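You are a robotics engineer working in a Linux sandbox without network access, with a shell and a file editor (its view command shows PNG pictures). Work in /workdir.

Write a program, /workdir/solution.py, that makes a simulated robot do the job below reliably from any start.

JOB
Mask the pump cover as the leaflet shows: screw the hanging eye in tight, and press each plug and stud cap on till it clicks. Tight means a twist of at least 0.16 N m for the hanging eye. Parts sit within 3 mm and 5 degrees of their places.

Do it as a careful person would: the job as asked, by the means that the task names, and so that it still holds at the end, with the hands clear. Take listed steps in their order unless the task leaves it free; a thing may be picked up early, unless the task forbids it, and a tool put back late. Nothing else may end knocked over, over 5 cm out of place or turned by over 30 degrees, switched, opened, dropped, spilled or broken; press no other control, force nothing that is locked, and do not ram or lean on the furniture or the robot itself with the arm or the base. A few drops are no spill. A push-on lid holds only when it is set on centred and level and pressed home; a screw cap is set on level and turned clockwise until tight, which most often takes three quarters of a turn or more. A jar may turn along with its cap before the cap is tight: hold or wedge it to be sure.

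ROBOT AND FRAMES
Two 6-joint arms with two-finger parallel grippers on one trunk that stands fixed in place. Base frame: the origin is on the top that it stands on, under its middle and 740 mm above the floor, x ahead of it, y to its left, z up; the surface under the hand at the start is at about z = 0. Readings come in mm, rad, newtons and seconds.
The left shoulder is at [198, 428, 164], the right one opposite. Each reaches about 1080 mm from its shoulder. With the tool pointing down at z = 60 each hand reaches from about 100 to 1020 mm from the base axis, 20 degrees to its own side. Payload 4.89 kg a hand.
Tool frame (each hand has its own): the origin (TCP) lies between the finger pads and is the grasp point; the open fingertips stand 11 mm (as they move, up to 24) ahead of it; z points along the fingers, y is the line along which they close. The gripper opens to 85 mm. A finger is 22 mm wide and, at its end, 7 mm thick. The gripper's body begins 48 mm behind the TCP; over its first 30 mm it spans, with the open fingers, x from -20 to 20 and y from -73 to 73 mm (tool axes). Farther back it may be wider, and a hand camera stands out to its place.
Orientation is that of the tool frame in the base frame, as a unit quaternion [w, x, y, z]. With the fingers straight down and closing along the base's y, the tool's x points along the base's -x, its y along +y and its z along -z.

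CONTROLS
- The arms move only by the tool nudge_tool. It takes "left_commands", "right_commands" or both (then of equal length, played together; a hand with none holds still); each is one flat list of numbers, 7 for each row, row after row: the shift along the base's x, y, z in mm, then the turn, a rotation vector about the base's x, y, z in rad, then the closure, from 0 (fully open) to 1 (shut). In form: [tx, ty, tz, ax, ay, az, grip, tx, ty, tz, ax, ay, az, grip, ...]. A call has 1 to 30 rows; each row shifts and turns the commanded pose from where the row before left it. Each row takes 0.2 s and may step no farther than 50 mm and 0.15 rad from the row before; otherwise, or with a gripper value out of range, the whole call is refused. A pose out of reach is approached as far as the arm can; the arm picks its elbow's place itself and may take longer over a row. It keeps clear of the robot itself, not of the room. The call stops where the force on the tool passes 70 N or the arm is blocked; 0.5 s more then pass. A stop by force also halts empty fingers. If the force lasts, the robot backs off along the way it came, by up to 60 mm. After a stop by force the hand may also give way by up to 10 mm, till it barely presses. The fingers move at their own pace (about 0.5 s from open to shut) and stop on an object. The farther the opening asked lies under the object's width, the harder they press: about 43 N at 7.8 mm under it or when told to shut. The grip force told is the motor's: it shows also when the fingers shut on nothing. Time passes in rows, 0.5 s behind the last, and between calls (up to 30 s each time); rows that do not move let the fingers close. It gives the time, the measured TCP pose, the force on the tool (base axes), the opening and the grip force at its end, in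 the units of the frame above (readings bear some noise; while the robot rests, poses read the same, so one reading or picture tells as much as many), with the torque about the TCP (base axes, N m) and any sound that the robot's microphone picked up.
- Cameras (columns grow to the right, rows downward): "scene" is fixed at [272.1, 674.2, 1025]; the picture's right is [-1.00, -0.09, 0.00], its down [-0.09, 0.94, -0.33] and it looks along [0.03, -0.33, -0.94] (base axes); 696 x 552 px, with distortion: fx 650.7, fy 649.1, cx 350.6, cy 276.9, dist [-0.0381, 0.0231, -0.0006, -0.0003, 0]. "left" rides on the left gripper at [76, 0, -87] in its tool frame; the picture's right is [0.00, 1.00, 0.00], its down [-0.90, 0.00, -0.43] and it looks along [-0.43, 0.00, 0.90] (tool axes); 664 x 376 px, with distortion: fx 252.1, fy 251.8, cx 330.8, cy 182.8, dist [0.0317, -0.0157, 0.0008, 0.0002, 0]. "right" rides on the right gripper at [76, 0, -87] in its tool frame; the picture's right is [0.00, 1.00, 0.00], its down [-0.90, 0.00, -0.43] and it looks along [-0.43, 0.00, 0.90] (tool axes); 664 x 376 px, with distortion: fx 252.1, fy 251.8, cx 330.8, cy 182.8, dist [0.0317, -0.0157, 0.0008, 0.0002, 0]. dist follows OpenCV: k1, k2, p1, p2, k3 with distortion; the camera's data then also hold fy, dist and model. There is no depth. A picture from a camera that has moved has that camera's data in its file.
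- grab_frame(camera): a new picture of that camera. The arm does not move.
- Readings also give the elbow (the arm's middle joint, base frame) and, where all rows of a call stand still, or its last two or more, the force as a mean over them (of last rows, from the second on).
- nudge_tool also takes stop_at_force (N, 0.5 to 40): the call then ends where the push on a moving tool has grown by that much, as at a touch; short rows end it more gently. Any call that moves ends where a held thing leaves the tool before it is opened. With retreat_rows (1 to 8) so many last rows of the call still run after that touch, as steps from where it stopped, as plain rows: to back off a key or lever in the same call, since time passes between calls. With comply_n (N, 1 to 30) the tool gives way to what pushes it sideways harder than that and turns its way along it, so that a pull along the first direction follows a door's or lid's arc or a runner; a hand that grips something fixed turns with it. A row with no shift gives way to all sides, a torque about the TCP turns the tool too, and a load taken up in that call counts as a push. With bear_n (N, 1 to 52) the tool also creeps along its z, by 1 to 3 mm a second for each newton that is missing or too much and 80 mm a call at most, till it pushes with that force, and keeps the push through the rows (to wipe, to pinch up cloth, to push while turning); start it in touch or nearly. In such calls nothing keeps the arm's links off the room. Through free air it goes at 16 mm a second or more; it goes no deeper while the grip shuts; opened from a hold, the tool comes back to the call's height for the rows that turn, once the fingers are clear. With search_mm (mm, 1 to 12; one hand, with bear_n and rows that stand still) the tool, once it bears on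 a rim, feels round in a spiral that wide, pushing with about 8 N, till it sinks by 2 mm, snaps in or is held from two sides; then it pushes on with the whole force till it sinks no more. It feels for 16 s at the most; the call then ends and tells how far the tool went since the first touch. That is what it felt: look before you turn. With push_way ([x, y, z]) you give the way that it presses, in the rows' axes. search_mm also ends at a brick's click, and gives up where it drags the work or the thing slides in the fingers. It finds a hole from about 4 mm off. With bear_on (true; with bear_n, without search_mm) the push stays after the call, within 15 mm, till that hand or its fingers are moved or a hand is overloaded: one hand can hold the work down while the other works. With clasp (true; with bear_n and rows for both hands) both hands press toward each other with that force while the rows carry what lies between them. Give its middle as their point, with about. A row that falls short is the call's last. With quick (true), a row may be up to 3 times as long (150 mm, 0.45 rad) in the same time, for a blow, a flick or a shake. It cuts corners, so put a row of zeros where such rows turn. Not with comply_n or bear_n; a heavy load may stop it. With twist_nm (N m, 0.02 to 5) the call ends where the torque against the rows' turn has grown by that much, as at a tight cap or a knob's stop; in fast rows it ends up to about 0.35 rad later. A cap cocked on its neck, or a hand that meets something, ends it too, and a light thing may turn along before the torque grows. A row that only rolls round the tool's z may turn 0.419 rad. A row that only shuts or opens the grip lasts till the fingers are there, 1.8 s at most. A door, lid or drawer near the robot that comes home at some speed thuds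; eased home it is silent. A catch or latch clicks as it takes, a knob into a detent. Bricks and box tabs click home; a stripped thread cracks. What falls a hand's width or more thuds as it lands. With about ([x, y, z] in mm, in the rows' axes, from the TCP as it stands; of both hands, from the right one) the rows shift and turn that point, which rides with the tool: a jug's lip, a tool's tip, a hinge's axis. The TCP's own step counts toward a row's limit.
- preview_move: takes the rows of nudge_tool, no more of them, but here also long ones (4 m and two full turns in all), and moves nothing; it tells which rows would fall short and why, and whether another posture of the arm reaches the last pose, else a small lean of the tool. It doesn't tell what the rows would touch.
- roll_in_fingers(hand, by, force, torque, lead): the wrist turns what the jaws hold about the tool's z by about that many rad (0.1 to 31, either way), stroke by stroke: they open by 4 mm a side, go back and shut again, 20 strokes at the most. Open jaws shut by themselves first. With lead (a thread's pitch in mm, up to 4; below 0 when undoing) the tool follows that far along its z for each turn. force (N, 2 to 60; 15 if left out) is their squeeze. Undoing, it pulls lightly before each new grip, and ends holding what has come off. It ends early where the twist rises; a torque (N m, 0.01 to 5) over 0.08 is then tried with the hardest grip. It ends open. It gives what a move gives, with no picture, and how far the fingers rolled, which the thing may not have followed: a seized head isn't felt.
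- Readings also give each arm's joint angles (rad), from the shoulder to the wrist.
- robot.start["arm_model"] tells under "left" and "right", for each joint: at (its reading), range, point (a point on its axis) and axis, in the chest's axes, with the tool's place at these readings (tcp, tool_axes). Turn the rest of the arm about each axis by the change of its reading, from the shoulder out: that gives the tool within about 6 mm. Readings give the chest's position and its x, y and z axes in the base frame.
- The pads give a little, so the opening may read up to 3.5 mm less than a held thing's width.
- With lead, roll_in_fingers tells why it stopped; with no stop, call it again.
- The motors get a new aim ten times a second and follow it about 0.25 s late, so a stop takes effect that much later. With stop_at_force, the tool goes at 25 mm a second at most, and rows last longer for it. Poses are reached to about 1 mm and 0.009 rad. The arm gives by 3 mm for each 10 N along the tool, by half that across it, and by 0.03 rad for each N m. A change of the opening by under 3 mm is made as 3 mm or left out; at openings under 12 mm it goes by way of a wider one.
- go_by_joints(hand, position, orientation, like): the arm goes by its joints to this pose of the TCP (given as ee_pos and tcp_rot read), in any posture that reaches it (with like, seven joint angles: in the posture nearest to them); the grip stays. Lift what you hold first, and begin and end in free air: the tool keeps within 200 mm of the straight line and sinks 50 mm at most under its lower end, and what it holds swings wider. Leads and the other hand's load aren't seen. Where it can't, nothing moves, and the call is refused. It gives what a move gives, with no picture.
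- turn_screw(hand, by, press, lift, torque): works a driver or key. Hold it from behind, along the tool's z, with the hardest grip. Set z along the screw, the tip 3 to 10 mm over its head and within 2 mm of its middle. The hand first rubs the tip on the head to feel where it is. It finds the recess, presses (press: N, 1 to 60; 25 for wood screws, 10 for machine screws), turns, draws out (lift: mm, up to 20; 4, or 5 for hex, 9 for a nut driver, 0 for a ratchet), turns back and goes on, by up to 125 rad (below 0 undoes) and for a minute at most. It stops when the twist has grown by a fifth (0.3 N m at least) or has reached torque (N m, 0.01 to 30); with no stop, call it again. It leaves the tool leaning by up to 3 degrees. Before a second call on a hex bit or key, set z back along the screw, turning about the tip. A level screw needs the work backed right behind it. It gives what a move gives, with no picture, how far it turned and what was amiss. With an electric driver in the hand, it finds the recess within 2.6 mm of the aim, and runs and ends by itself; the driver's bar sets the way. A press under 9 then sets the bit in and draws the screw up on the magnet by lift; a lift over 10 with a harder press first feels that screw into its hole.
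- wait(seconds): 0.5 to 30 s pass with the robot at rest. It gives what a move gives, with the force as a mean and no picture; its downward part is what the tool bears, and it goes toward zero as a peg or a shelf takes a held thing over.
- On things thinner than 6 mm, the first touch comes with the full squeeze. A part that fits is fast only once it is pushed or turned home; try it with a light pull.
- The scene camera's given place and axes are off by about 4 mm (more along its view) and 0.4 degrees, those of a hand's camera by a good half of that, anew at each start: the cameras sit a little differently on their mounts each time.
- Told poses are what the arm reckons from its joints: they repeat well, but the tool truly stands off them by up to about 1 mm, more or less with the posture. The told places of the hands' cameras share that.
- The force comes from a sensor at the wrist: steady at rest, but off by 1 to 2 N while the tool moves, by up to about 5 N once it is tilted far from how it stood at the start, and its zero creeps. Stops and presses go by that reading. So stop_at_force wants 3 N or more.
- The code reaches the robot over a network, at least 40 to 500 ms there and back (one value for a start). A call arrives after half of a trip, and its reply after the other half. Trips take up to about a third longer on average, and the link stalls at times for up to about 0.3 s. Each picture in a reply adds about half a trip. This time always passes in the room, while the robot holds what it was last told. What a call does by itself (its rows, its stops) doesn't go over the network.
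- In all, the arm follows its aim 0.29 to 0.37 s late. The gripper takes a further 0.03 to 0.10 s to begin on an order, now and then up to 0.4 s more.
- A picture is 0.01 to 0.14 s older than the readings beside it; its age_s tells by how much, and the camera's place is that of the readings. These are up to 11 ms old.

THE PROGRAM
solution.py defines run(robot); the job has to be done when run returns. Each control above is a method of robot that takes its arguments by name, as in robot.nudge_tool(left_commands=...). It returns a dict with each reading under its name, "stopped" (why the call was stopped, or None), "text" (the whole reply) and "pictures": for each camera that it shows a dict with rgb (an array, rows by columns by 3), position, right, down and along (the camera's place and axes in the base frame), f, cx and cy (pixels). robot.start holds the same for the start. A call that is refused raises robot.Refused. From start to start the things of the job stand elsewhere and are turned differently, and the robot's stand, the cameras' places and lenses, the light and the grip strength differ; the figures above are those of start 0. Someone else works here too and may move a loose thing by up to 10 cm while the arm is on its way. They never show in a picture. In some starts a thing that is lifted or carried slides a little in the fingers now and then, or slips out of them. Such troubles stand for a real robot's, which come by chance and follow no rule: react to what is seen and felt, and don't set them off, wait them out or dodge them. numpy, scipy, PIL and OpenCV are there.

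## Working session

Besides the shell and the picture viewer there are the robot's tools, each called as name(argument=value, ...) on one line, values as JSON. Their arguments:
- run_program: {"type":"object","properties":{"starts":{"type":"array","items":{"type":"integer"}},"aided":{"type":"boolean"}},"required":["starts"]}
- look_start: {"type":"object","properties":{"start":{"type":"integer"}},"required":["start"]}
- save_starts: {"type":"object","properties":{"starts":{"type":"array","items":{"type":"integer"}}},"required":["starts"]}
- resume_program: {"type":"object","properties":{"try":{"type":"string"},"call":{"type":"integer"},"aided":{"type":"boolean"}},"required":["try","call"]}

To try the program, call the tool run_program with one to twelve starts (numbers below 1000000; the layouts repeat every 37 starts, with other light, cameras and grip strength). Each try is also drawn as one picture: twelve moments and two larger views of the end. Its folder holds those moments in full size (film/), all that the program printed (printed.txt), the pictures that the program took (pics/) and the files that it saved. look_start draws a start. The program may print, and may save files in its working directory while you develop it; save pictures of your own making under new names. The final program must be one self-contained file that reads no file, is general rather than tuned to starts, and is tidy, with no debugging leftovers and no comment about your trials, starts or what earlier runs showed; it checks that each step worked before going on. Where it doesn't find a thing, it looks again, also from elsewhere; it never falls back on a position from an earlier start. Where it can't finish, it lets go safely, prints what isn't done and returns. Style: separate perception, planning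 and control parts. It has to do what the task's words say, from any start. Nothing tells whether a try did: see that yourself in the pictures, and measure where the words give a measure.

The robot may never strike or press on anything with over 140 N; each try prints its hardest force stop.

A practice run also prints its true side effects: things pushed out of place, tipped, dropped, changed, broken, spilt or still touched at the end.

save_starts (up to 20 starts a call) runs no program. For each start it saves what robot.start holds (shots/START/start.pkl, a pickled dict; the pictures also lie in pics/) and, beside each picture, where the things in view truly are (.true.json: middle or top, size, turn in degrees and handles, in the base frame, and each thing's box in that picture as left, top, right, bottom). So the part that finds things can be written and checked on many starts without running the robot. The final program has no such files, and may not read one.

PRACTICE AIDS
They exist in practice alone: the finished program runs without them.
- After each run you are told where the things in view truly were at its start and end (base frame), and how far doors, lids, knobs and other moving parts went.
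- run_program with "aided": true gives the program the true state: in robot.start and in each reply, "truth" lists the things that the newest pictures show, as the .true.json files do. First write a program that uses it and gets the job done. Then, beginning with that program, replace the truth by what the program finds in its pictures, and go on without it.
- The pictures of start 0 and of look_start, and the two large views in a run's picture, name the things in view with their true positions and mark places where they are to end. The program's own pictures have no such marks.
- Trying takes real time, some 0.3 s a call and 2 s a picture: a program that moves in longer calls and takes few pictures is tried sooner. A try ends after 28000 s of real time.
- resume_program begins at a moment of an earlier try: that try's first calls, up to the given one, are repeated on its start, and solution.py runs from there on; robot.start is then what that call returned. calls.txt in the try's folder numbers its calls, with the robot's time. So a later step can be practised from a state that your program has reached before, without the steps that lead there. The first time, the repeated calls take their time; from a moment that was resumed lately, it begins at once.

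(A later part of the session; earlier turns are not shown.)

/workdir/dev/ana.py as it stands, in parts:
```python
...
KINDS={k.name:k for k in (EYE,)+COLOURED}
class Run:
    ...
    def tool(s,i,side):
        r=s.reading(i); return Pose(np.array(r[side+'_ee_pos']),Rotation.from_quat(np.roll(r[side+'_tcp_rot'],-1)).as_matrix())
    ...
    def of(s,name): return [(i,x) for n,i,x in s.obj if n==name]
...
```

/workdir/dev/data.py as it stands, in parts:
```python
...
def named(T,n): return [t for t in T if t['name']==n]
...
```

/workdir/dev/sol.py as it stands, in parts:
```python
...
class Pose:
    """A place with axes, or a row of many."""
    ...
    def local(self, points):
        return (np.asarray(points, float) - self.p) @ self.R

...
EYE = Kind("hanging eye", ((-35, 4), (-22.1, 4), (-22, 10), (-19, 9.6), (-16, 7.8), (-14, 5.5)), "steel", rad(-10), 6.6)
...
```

View /workdir/tmp/a.png

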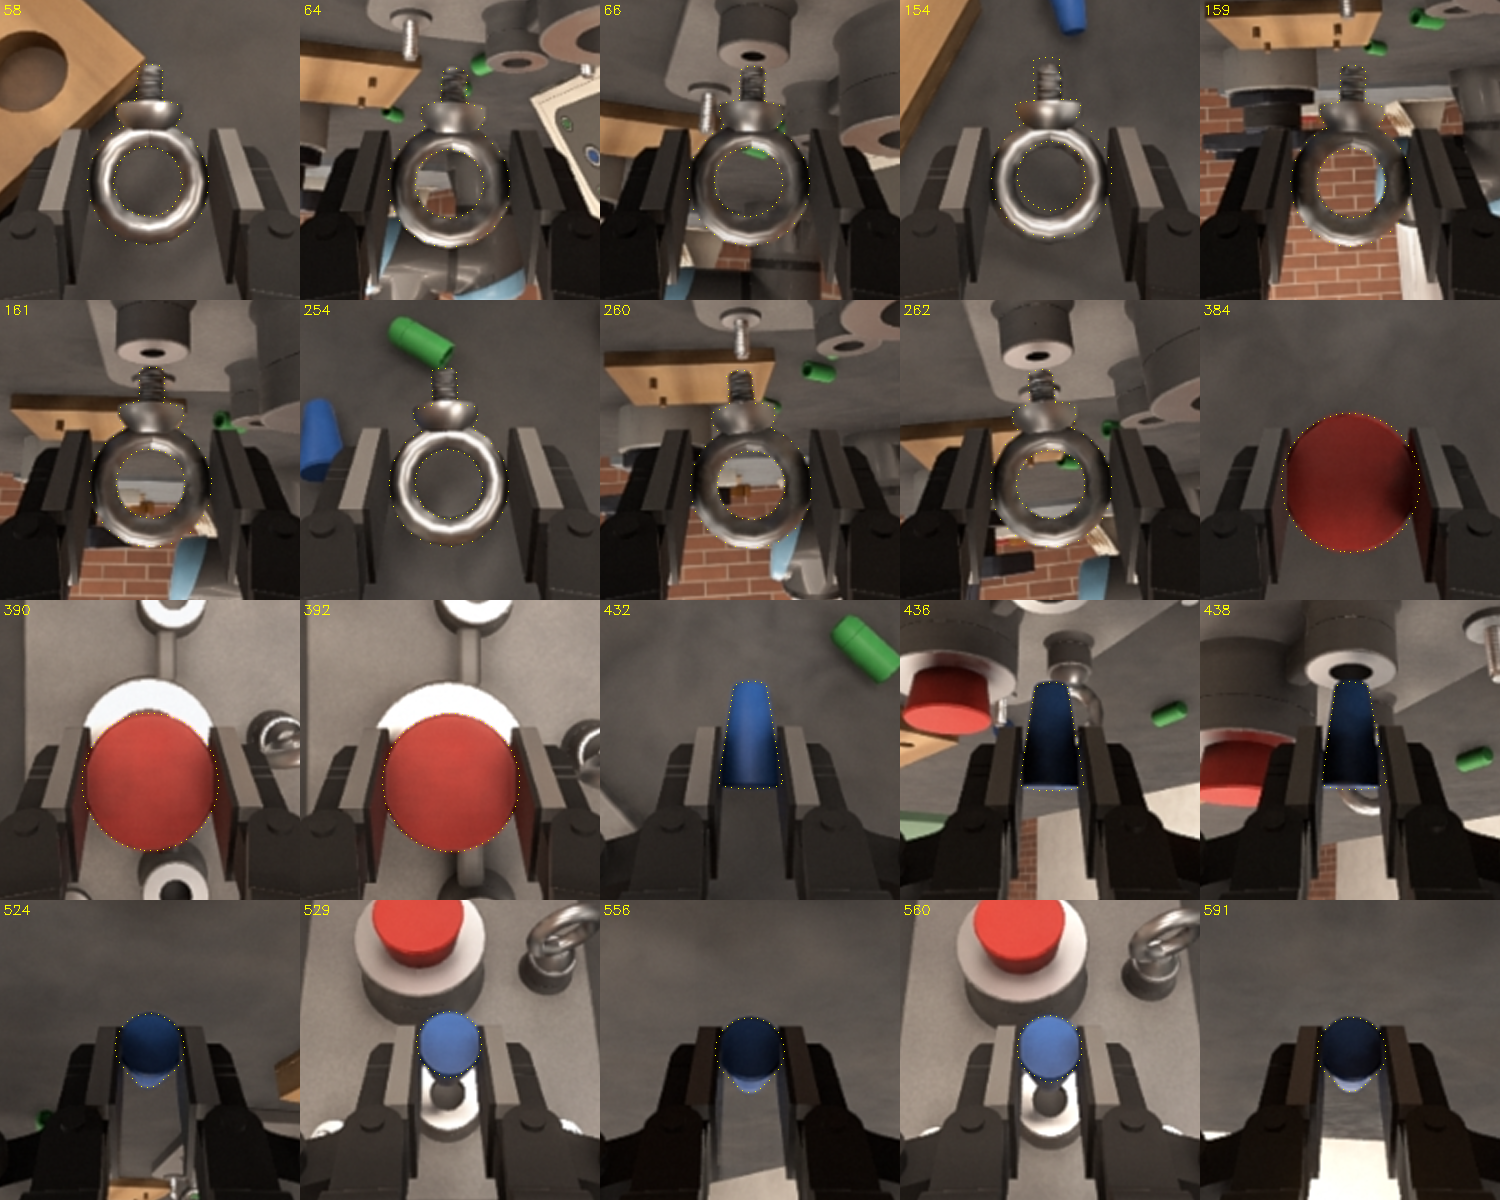

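```bash
cd /workdir; export OMP_NUM_THREADS=1; cat > tmp/a2.py <<'E'
import sys; sys.path.insert(0,'/workdir/dev')
from ana import *
R=Run(sys.argv[1]); V=len(sys.argv)>2
for i,(k,pp,tl) in R.of('pick'):
    kind=KINDS[k]; part=Pose(*pp); tool=Pose(*tl); c=part.p-(8*part.axis if kind is EYE else 0); plan=tool.local(c); side=[a for a in R.log[i][1] if 'commands' in a][0].split('_')[0]
    out=[]; j=i; last=None
    while j<len(R.log):
        n,a,r=R.log[j]
        if n=='nudge_tool' and a[side+'_commands'][-1]<.999: break
        if side+'_ee_pos' in r:
            T=R.tool(j,side); ts=named(r.get('truth',[]),k)
            if ts:
                t=min(ts,key=lambda t:norm(T.local(t['centre'])-plan)); ax=T.R@tool.R.T@part.axis
                d=np.r_[T.local(t['centre'])-plan,t['tilt']-np.degrees(np.arccos(ax[2].clip(-1,1)))]
                if last is None or norm((d-last)*[1,1,1,.5])>1.6 or r['stopped'] and 'left' in r['stopped']: out.append(f"[{j} t{r['time']:.0f} w{r[side+'_gripper_width']}] {d.round(1)}"+(' LEFT' if r['stopped'] and 'left' in r['stopped'] else '')); last=d
                if norm(d[:3])>25: break
        j+=1
    print(k,' '.join(out))
E
python3 tmp/a2.py 022; python3 - <<'E'
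import sys; sys.path.insert(0,'/workdir/dev')
from ana import *
R=Run('022'); t=0
for i,(n,a,r) in enumerate(R.log[:416]):
    if 'time' in r:
        if 36<i<70 or 274<i<312 or 355<i: print(i,n[:5],len(a.get('left_commands',[]))//7,f"{r['time']-t:.1f}",np.array(a.get('left_commands',[0]*7)).reshape(-1,7)[:,:3].sum(0).round(1),r['left_ft_force'],r['left_moment'][2],r['stopped'] or '',end=' | ')
        t=r['time']
E
```

```text
hanging eye [57 t78 w36.0] [-0.2  0.5 -0.3 -0. ] [70 t92 w36.0] [-0.3  0.6  0.2 -1.8] LEFT [75 t98 w36.0] [-0.4  0.4  0.1 -1.8] LEFT [80 t104 w36.0] [-0.7  0.2  0.5 -1.9] LEFT [85 t110 w36.0] [-0.8  0.1  0.1 -1.7] LEFT [90 t116 w36.0] [ 0.3  0.7 -0.2 -1.7] LEFT [95 t122 w36.0] [-0.  -0.  -0.1 -1.7] LEFT [100 t128 w36.0] [-0.7  0.4  0.4 -1.8] LEFT [105 t133 w36.0] [ 0.1  0.5 -0.3 -1.8] LEFT [110 t139 w36.0] [-0.3  0.5 -0.3 -1.8] LEFT [115 t145 w36.0] [ 0.3 -0.1  0.1 -1.8] LEFT [120 t151 w36.0] [ 0.1  0.2  0.  -1.4] LEFT [130 t171 w36.0] [-0.1 -0.2  0.5 -1.7] LEFT
hanging eye [153 t198 w35.5] [-0.1 -0.1 -0.4 -0.5] [165 t213 w35.5] [ 0.1  0.3 -0.4 -0.1] LEFT [170 t219 w35.5] [ 0.   0.2 -0.3 -0.1] LEFT [175 t225 w35.5] [ 0.2  0.6 -0.6 -0.1] LEFT [180 t230 w35.5] [ 0.3 -0.2 -0.7 -0.2] LEFT [185 t236 w35.5] [ 0.7  0.1 -0.7 -0.2] LEFT [190 t242 w35.5] [-0.   0.2 -0.4 -0.3] LEFT [195 t248 w35.5] [ 0.  -0.3 -0.4  0.4] LEFT [200 t254 w35.5] [ 0.1 -0.  -0.3  0.3] LEFT [205 t259 w35.5] [ 0.3  0.5 -0.5 -0.2] LEFT [210 t265 w35.5] [-0.2  0.7 -0.6 -0.3] LEFT [215 t271 w35.5] [ 0.1  0.2 -0.1 -0.5] LEFT [220 t282 w0.0] [79.  55.1 68.5 27.3] LEFT
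hanging eye [253 t317 w36.0] [-0.3 -0.2  0.8 -8.4] [256 t322 w35.5] [-0.1 -1.   0.7 -5.6] [261 t327 w35.5] [ -0.5  -0.5   0.6 -10.9] [266 t332 w35.5] [-0.1 -0.3  0.7 -9.6] LEFT [271 t337 w35.5] [-0.2 -0.5  0.4 -9.8] LEFT [276 t343 w35.5] [ -0.2  -0.2   0.6 -10.6] LEFT
large plug [383 t554 w36.0] [-0.   0.4 -0.5  0.5]
small plug [431 t617 w18.0] [ 0.2  0.3  0.  -0.8] [442 t630 w18.0] [-0.   0.6 -0.1 -0.4] LEFT [447 t636 w18.0] [-0.4  0.   0.3 -0.4] LEFT [452 t642 w18.0] [-0.4  0.   0.5 -0.6] LEFT [457 t648 w18.0] [ 0.3  0.2 -0.3 -0.5] LEFT [462 t654 w18.0] [-0.1  0.   0.5 -0.7] LEFT [467 t660 w18.0] [ 0.1 -0.5 -0.3 -0.4] LEFT [472 t666 w18.0] [-0.2  0.2  0.5 -0.3] LEFT [477 t672 w18.0] [ 0.1  0.4 -0.2 -0.4] LEFT [482 t679 w18.0] [ 0.2  0.4 -0.1 -0.9] LEFT [487 t685 w18.0] [ 0.3  0.2  0.5 -0.4] LEFT [490 t689 w18.0] [-0.2 -0.   0.6 -0.9] LEFT
small plug [523 t739 w18.0] [ 0.9  0.2  0.5 -0.5] [533 t759 w0.0] [38.3 25.  32.1 -6. ] LEFT
small plug [555 t787 w18.0] [-0.8  0.1 -0.6  0.7] [564 t804 w17.7] [-1.  -0.3 -1.8 -2.2]
small plug [590 t834 w17.7] [-0.   0.  -0.8 -0.4]
small plug [634 t882 w18.0] [-0.5 -0.7 -0.4 -0.3] [643 t900 w17.7] [-0.1 -0.6 -1.9 -3.4]
small plug [671 t933 w18.0] [ 0.9 -0.1  0.3 -0.4] [684 t950 w18.0] [ 0.4 -0.   0.8 -0.3] LEFT
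38 nudge 12 17.9 [ 408.2  209.3 -181.8] [-0.9, 0.2, 0.7] -0.04  | 41 nudge 6 2.3 [71.5 82.2 15.2] [0.0, -1.6, 0.0] 0.03  | 44 nudge 4 1.8 [-137.5  -79.7   -1.2] [0.3, -0.7, 0.0] -0.01  | 47 nudge 11 5.0 [ 74.   43.1 -18.9] [-0.3, 1.0, 0.9] 0.14  | 48 nudge 1 0.9 [-0.4  0.1  0.2] [0.1, 1.5, 0.7] 0.2  | 49 nudge 1 0.9 [0.1 0.4 0.5] [0.0, 1.4, 1.0] 0.18  | 50 nudge 1 1.0 [ 0.3 -0.7  0.4] [0.2, 1.4, 0.6] 0.18  | 52 nudge 10 2.9 [  0.1   0.3 -45.6] [0.0, 1.0, 0.8] 0.15  | 53 nudge 1 0.9 [-0.1  0.1  0.7] [-0.4, 1.5, 0.4] 0.2  | 54 nudge 1 0.9 [-0.3  0.1 -0.4] [-0.2, 1.6, 0.5] 0.21  | 55 nudge 1 0.9 [-0.2  0.   0.8] [-0.1, 1.4, 0.7] 0.18  | 56 nudge 1 2.2 [0. 0. 0.] [-0.5, 1.4, 0.9] 0.21  | 57 nudge 6 1.9 [ 0.   0.4 44.7] [-0.2, 1.9, -0.4] 0.23  | 60 nudge 18 4.7 [-275.5 -194.9   41. ] [0.8, 0.0, -0.5] -0.05  | 61 nudge 1 0.9 [-0.7 -0.2  0.9] [0.7, -0.1, -0.4] -0.03  | 62 nudge 1 0.9 [ 0.4  0.3 -0.3] [0.5, -0.2, -0.4] -0.02  | 63 nudge 1 1.0 [-0.7 -0.1 -0.2] [1.2, -0.3, 0.3] -0.08  | 65 nudge 7 2.3 [  0.7  -1.1 -31.6] [1.0, -0.6, 0.0] -0.08  | 67 nudge 1 1.1 [-1.2 -0.5 -3.4] [1.0, -0.8, 0.2] -0.08  | 68 nudge 1 1.0 [ 0.9  0.7 -0.2] [0.9, -0.4, 0.4] -0.07  | 69 nudge 1 0.9 [-0.5 -0.7 -0. ] [1.5, 0.0, 0.6] -0.1  | 275 nudge 1 0.9 [ 0.2 -0.7  0.3] [1.9, -0.3, -0.4] -0.13  | 276 nudge 12 1.9 [-0.   0.2 -9.1] [0.7, -0.7, 0.7] -0.05 stopped in row 7 (left hand): the force on the tool changed by as much as was asked; the commanded pose now lies on the row's line, as far along as the tool got | 277 nudge 1 1.0 [0.  0.  3.1] [1.6, 0.4, -0.3] -0.06  | 278 nudge 1 1.2 [-2.5 -2.3  0.2] [1.5, 0.1, 0.2] -0.08  | 279 nudge 1 0.9 [ 0.3  0.6 -0.2] [1.3, -0.5, -0.2] -0.09  | 280 nudge 1 0.9 [ 0.5 -0.6 -0. ] [1.3, 0.1, 0.2] -0.05  | 281 nudge 11 3.0 [-0.8  0.4 -8.3] [1.8, -2.7, 1.4] 0.0  | 282 nudge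 1 1.1 [0. 0. 0.] [1.2, -0.4, 0.2] -0.04  | 283 nudge 8 2.3 [ 0.  0. 45.] [1.5, -0.4, -0.1] -0.11  | 285 nudge 10 2.9 [-56.5 -12.3  14.6] [0.4, -0.8, 0.0] 0.03  | 288 nudge 6 2.2 [ 81.3 -71.6  14.3] [0.5, 0.5, 0.1] 0.01  | 291 nudge 4 1.8 [-79.8 136.8  -0.4] [1.0, -0.4, 0.5] -0.02  | 294 nudge 15 4.1 [ 45.7 -65.  -21.2] [0.4, -0.2, -0.2] -0.01  | 295 nudge 1 1.0 [-0.8 -0.7 -1. ] [0.8, 0.0, 0.0] 0.01  | 296 nudge 1 0.9 [ 0.1 -0.7  0.3] [0.2, 0.1, 0.0] -0.01  | 297 nudge 1 0.9 [ 0.   0.7 -0. ] [0.5, 0.2, 0.5] 0.0  | 298 nudge 15 3.8 [  0.    0.7 -44.9] [0.5, -1.0, 0.6] 0.02  | 299 wait 0 1.0 [0 0 0] [0.3, -0.5, 0.5] 0.02  | 300 nudge 1 1.8 [0. 0. 0.] [1.7, 0.9, 1.1] 0.02  | 301 nudge 10 2.7 [ 0.   0.  -0.2] [0.6, 0.0, 0.7] 0.05  | 302 nudge 1 1.2 [0. 0. 0.] [0.2, -0.3, 0.5] 0.01  | 303 nudge 25 5.7 [-0.1 -0.3  0.1] [0.4, -0.2, 0.2] 0.02  | 304 wait 0 1.1 [0 0 0] [0.4, -0.6, 0.2] 0.01  | 305 nudge 1 1.7 [0. 0. 0.] [0.5, -0.4, 1.0] 0.0  | 306 nudge 25 7.0 [ 0.   0.  -0.6] [2.8, 3.8, 0.2] 0.02  | 307 nudge 1 1.5 [0. 0. 0.] [0.4, -0.6, -0.3] 0.01  | 308 nudge 25 5.8 [ 0.3 -0.4  0.3] [0.6, -0.2, 0.0] 0.0  | 309 nudge 1 0.9 [-0.1  1.  -0.2] [0.7, -0.5, -0.4] 0.01  | 310 nudge 1 0.9 [ 0.4 -0.2 -0.3] [1.0, -0.4, -0.4] 0.01  | 311 nudge 1 0.9 [ 0.4 -0.2 -0.3] [0.6, -0.4, 0.5] 0.01  | 356 nudge 25 5.0 [ 0.   0.  -0.6] [0.6, 0.1, 0.1] -0.11 stopped in row 14 (left hand): the torque grew by the amount asked; the commanded pose is now the measured one | 357 wait 0 1.1 [0 0 0] [0.8, 0.2, 0.2] -0.1  | 358 nudge 1 0.9 [0. 0. 0.] [0.1, -0.5, 0.3] 0.19  | 359 wait 0 1.1 [0 0 0] [0.4, -0.4, 0.4] 0.14  | 360 nudge 1 1.0 [0. 0. 0.] [0.1, -0.9, 0.9] 0.21  | 361 wait 0 1.1 [0 0 0] [-0.1, -0.8, 0.6] 0.19  | 362 nudge 1 0.9 [0. 0. 0.] [0.4, -0.5, 0.1] 0.23  | 363 wait 0 1.1 [0 0 0] [0.6, -0.5, 0.2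] 0.2  | 364 nudge 1 1.1 [0. 0. 0.] [0.4, -0.2, 0.3] 0.0  | 365 nudge 4 1.6 [ 0.  0. 45.] [0.8, -0.4, -0.7] 0.0  | 367 nudge 6 3.5 [-21.6 220.  -35. ] [0.5, 0.4, 0.5] 0.04  | 370 nudge 6 2.4 [30.8 56.9 14.6] [0.7, -1.0, 0.0] 0.0  | 373 nudge 8 2.6 [ -6.3 -78.2   0.3] [1.0, 0.0, 0.1] -0.02  | 376 nudge 16 5.9 [-61.8  42.8 -12.4] [1.2, 0.0, -0.3] 0.03  | 377 nudge 1 0.9 [-0.1  0.8  0.4] [0.7, -0.2, 0.1] 0.0  | 378 nudge 1 1.0 [ 0.3 -0.4  0.5] [0.8, 0.2, 0.3] 0.01  | 379 nudge 1 0.9 [ 0.3 -0.3 -0.6] [0.5, 0.6, 0.5] 0.06  | 381 nudge 9 2.7 [  0.3   0.9 -44.6] [0.5, 0.7, 0.7] 0.08  | 382 nudge 1 1.7 [0. 0. 0.] [0.5, 0.3, 0.8] 0.05  | 383 nudge 6 2.1 [-0.  -0.2 45.1] [0.8, 0.4, 0.0] 0.05  | 386 nudge 8 2.6 [ 108.6 -282.2   42.7] [0.9, -0.1, -0.4] -0.02  | 387 nudge 1 0.9 [ 0.5 -0.7  0.1] [0.9, -0.5, 0.1] -0.03  | 388 nudge 1 0.9 [-0.7 -0.1  0.1] [1.0, 0.1, 0.0] 0.0  | 389 nudge 1 1.0 [0.5 0.2 0.3] [0.9, -0.1, -0.6] -0.03  | 391 nudge 6 2.1 [ -0.3  -0.4 -29.3] [0.9, 0.0, 0.0] -0.01  | 393 nudge 1 1.1 [ 0.6  0.3 -3.4] [1.0, -0.4, 0.1] -0.02  | 394 nudge 1 0.9 [-0.3 -0.3 -0.4] [1.5, 0.0, 0.1] -0.05  | 395 nudge 1 1.0 [0.2 0.6 0.6] [1.3, -0.1, -0.2] -0.06  | 396 nudge 15 3.7 [  0.7  -0.3 -11.5] [0.7, -0.4, 0.1] -0.02  | 397 nudge 1 1.1 [0. 0. 0.] [1.0, -0.5, 0.5] -0.04  | 398 nudge 8 2.3 [ 0.  0. 45.] [0.6, -0.5, -0.2] -0.05  | 400 nudge 3 1.6 [38.4 20.5 -8.1] [0.6, -0.2, -0.3] -0.01  | 403 nudge 4 1.7 [-75.7  48.   14.1] [0.1, -0.8, -0.1] 0.03  | 406 nudge 27 6.6 [ 34.7 -71.4   2.8] [0.3, -0.2, 0.5] 0.0  | 407 nudge 1 0.9 [0.2 0.1 0.2] [0.4, 0.2, 0.3] 0.0  | 408 nudge 8 2.4 [  0.1   0.1 -35.8] [0.2, -0.7, 0.6] 0.01  | 409 wait 0 1.1 [0 0 0] [0.5, -0.5, 0.8] 0.01  | 410 nudge 17 3.5 [ -0.1  -0.5 -13.3] [0.4, -0.6, 1.1] 0.0 stopped in row 15 (left hand): the force on the tool changed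 by as much as was asked; the commanded pose now lies on the row's line, as far along as the tool got | 411 nudge 3 1.4 [ 0.   0.  -2.4] [-0.4, -0.2, 6.1] 0.0  | 412 nudge 3 1.3 [ 0.   0.  -2.4] [-0.8, 1.3, 14.2] 0.0  | 413 nudge 3 1.3 [ 0.   0.  -2.4] [-4.1, 1.9, 20.3] 0.0  | 414 nudge 3 1.3 [ 0.   0.  -2.4] [-6.6, 2.5, 24.1] 0.01  | 415 nudge 4 1.6 [ 0.  0. 45.] [0.2, -0.9, -0.2] 0.0  | 
```

```bash
cd /workdir && wc -l dev/src/*.py
```

```text
   176 dev/src/00_head.py
   218 dev/src/10_models.py
   113 dev/src/20_view.py
   176 dev/src/22_search.py
   167 dev/src/24_fit.py
   132 dev/src/26_parts.py
   144 dev/src/28_scene.py
   143 dev/src/30_motion.py
   181 dev/src/32_plan.py
   103 dev/src/34_planner.py
   127 dev/src/40_arm.py
   217 dev/src/44_worker.py
   185 dev/src/50_job.py
  2082 total
```

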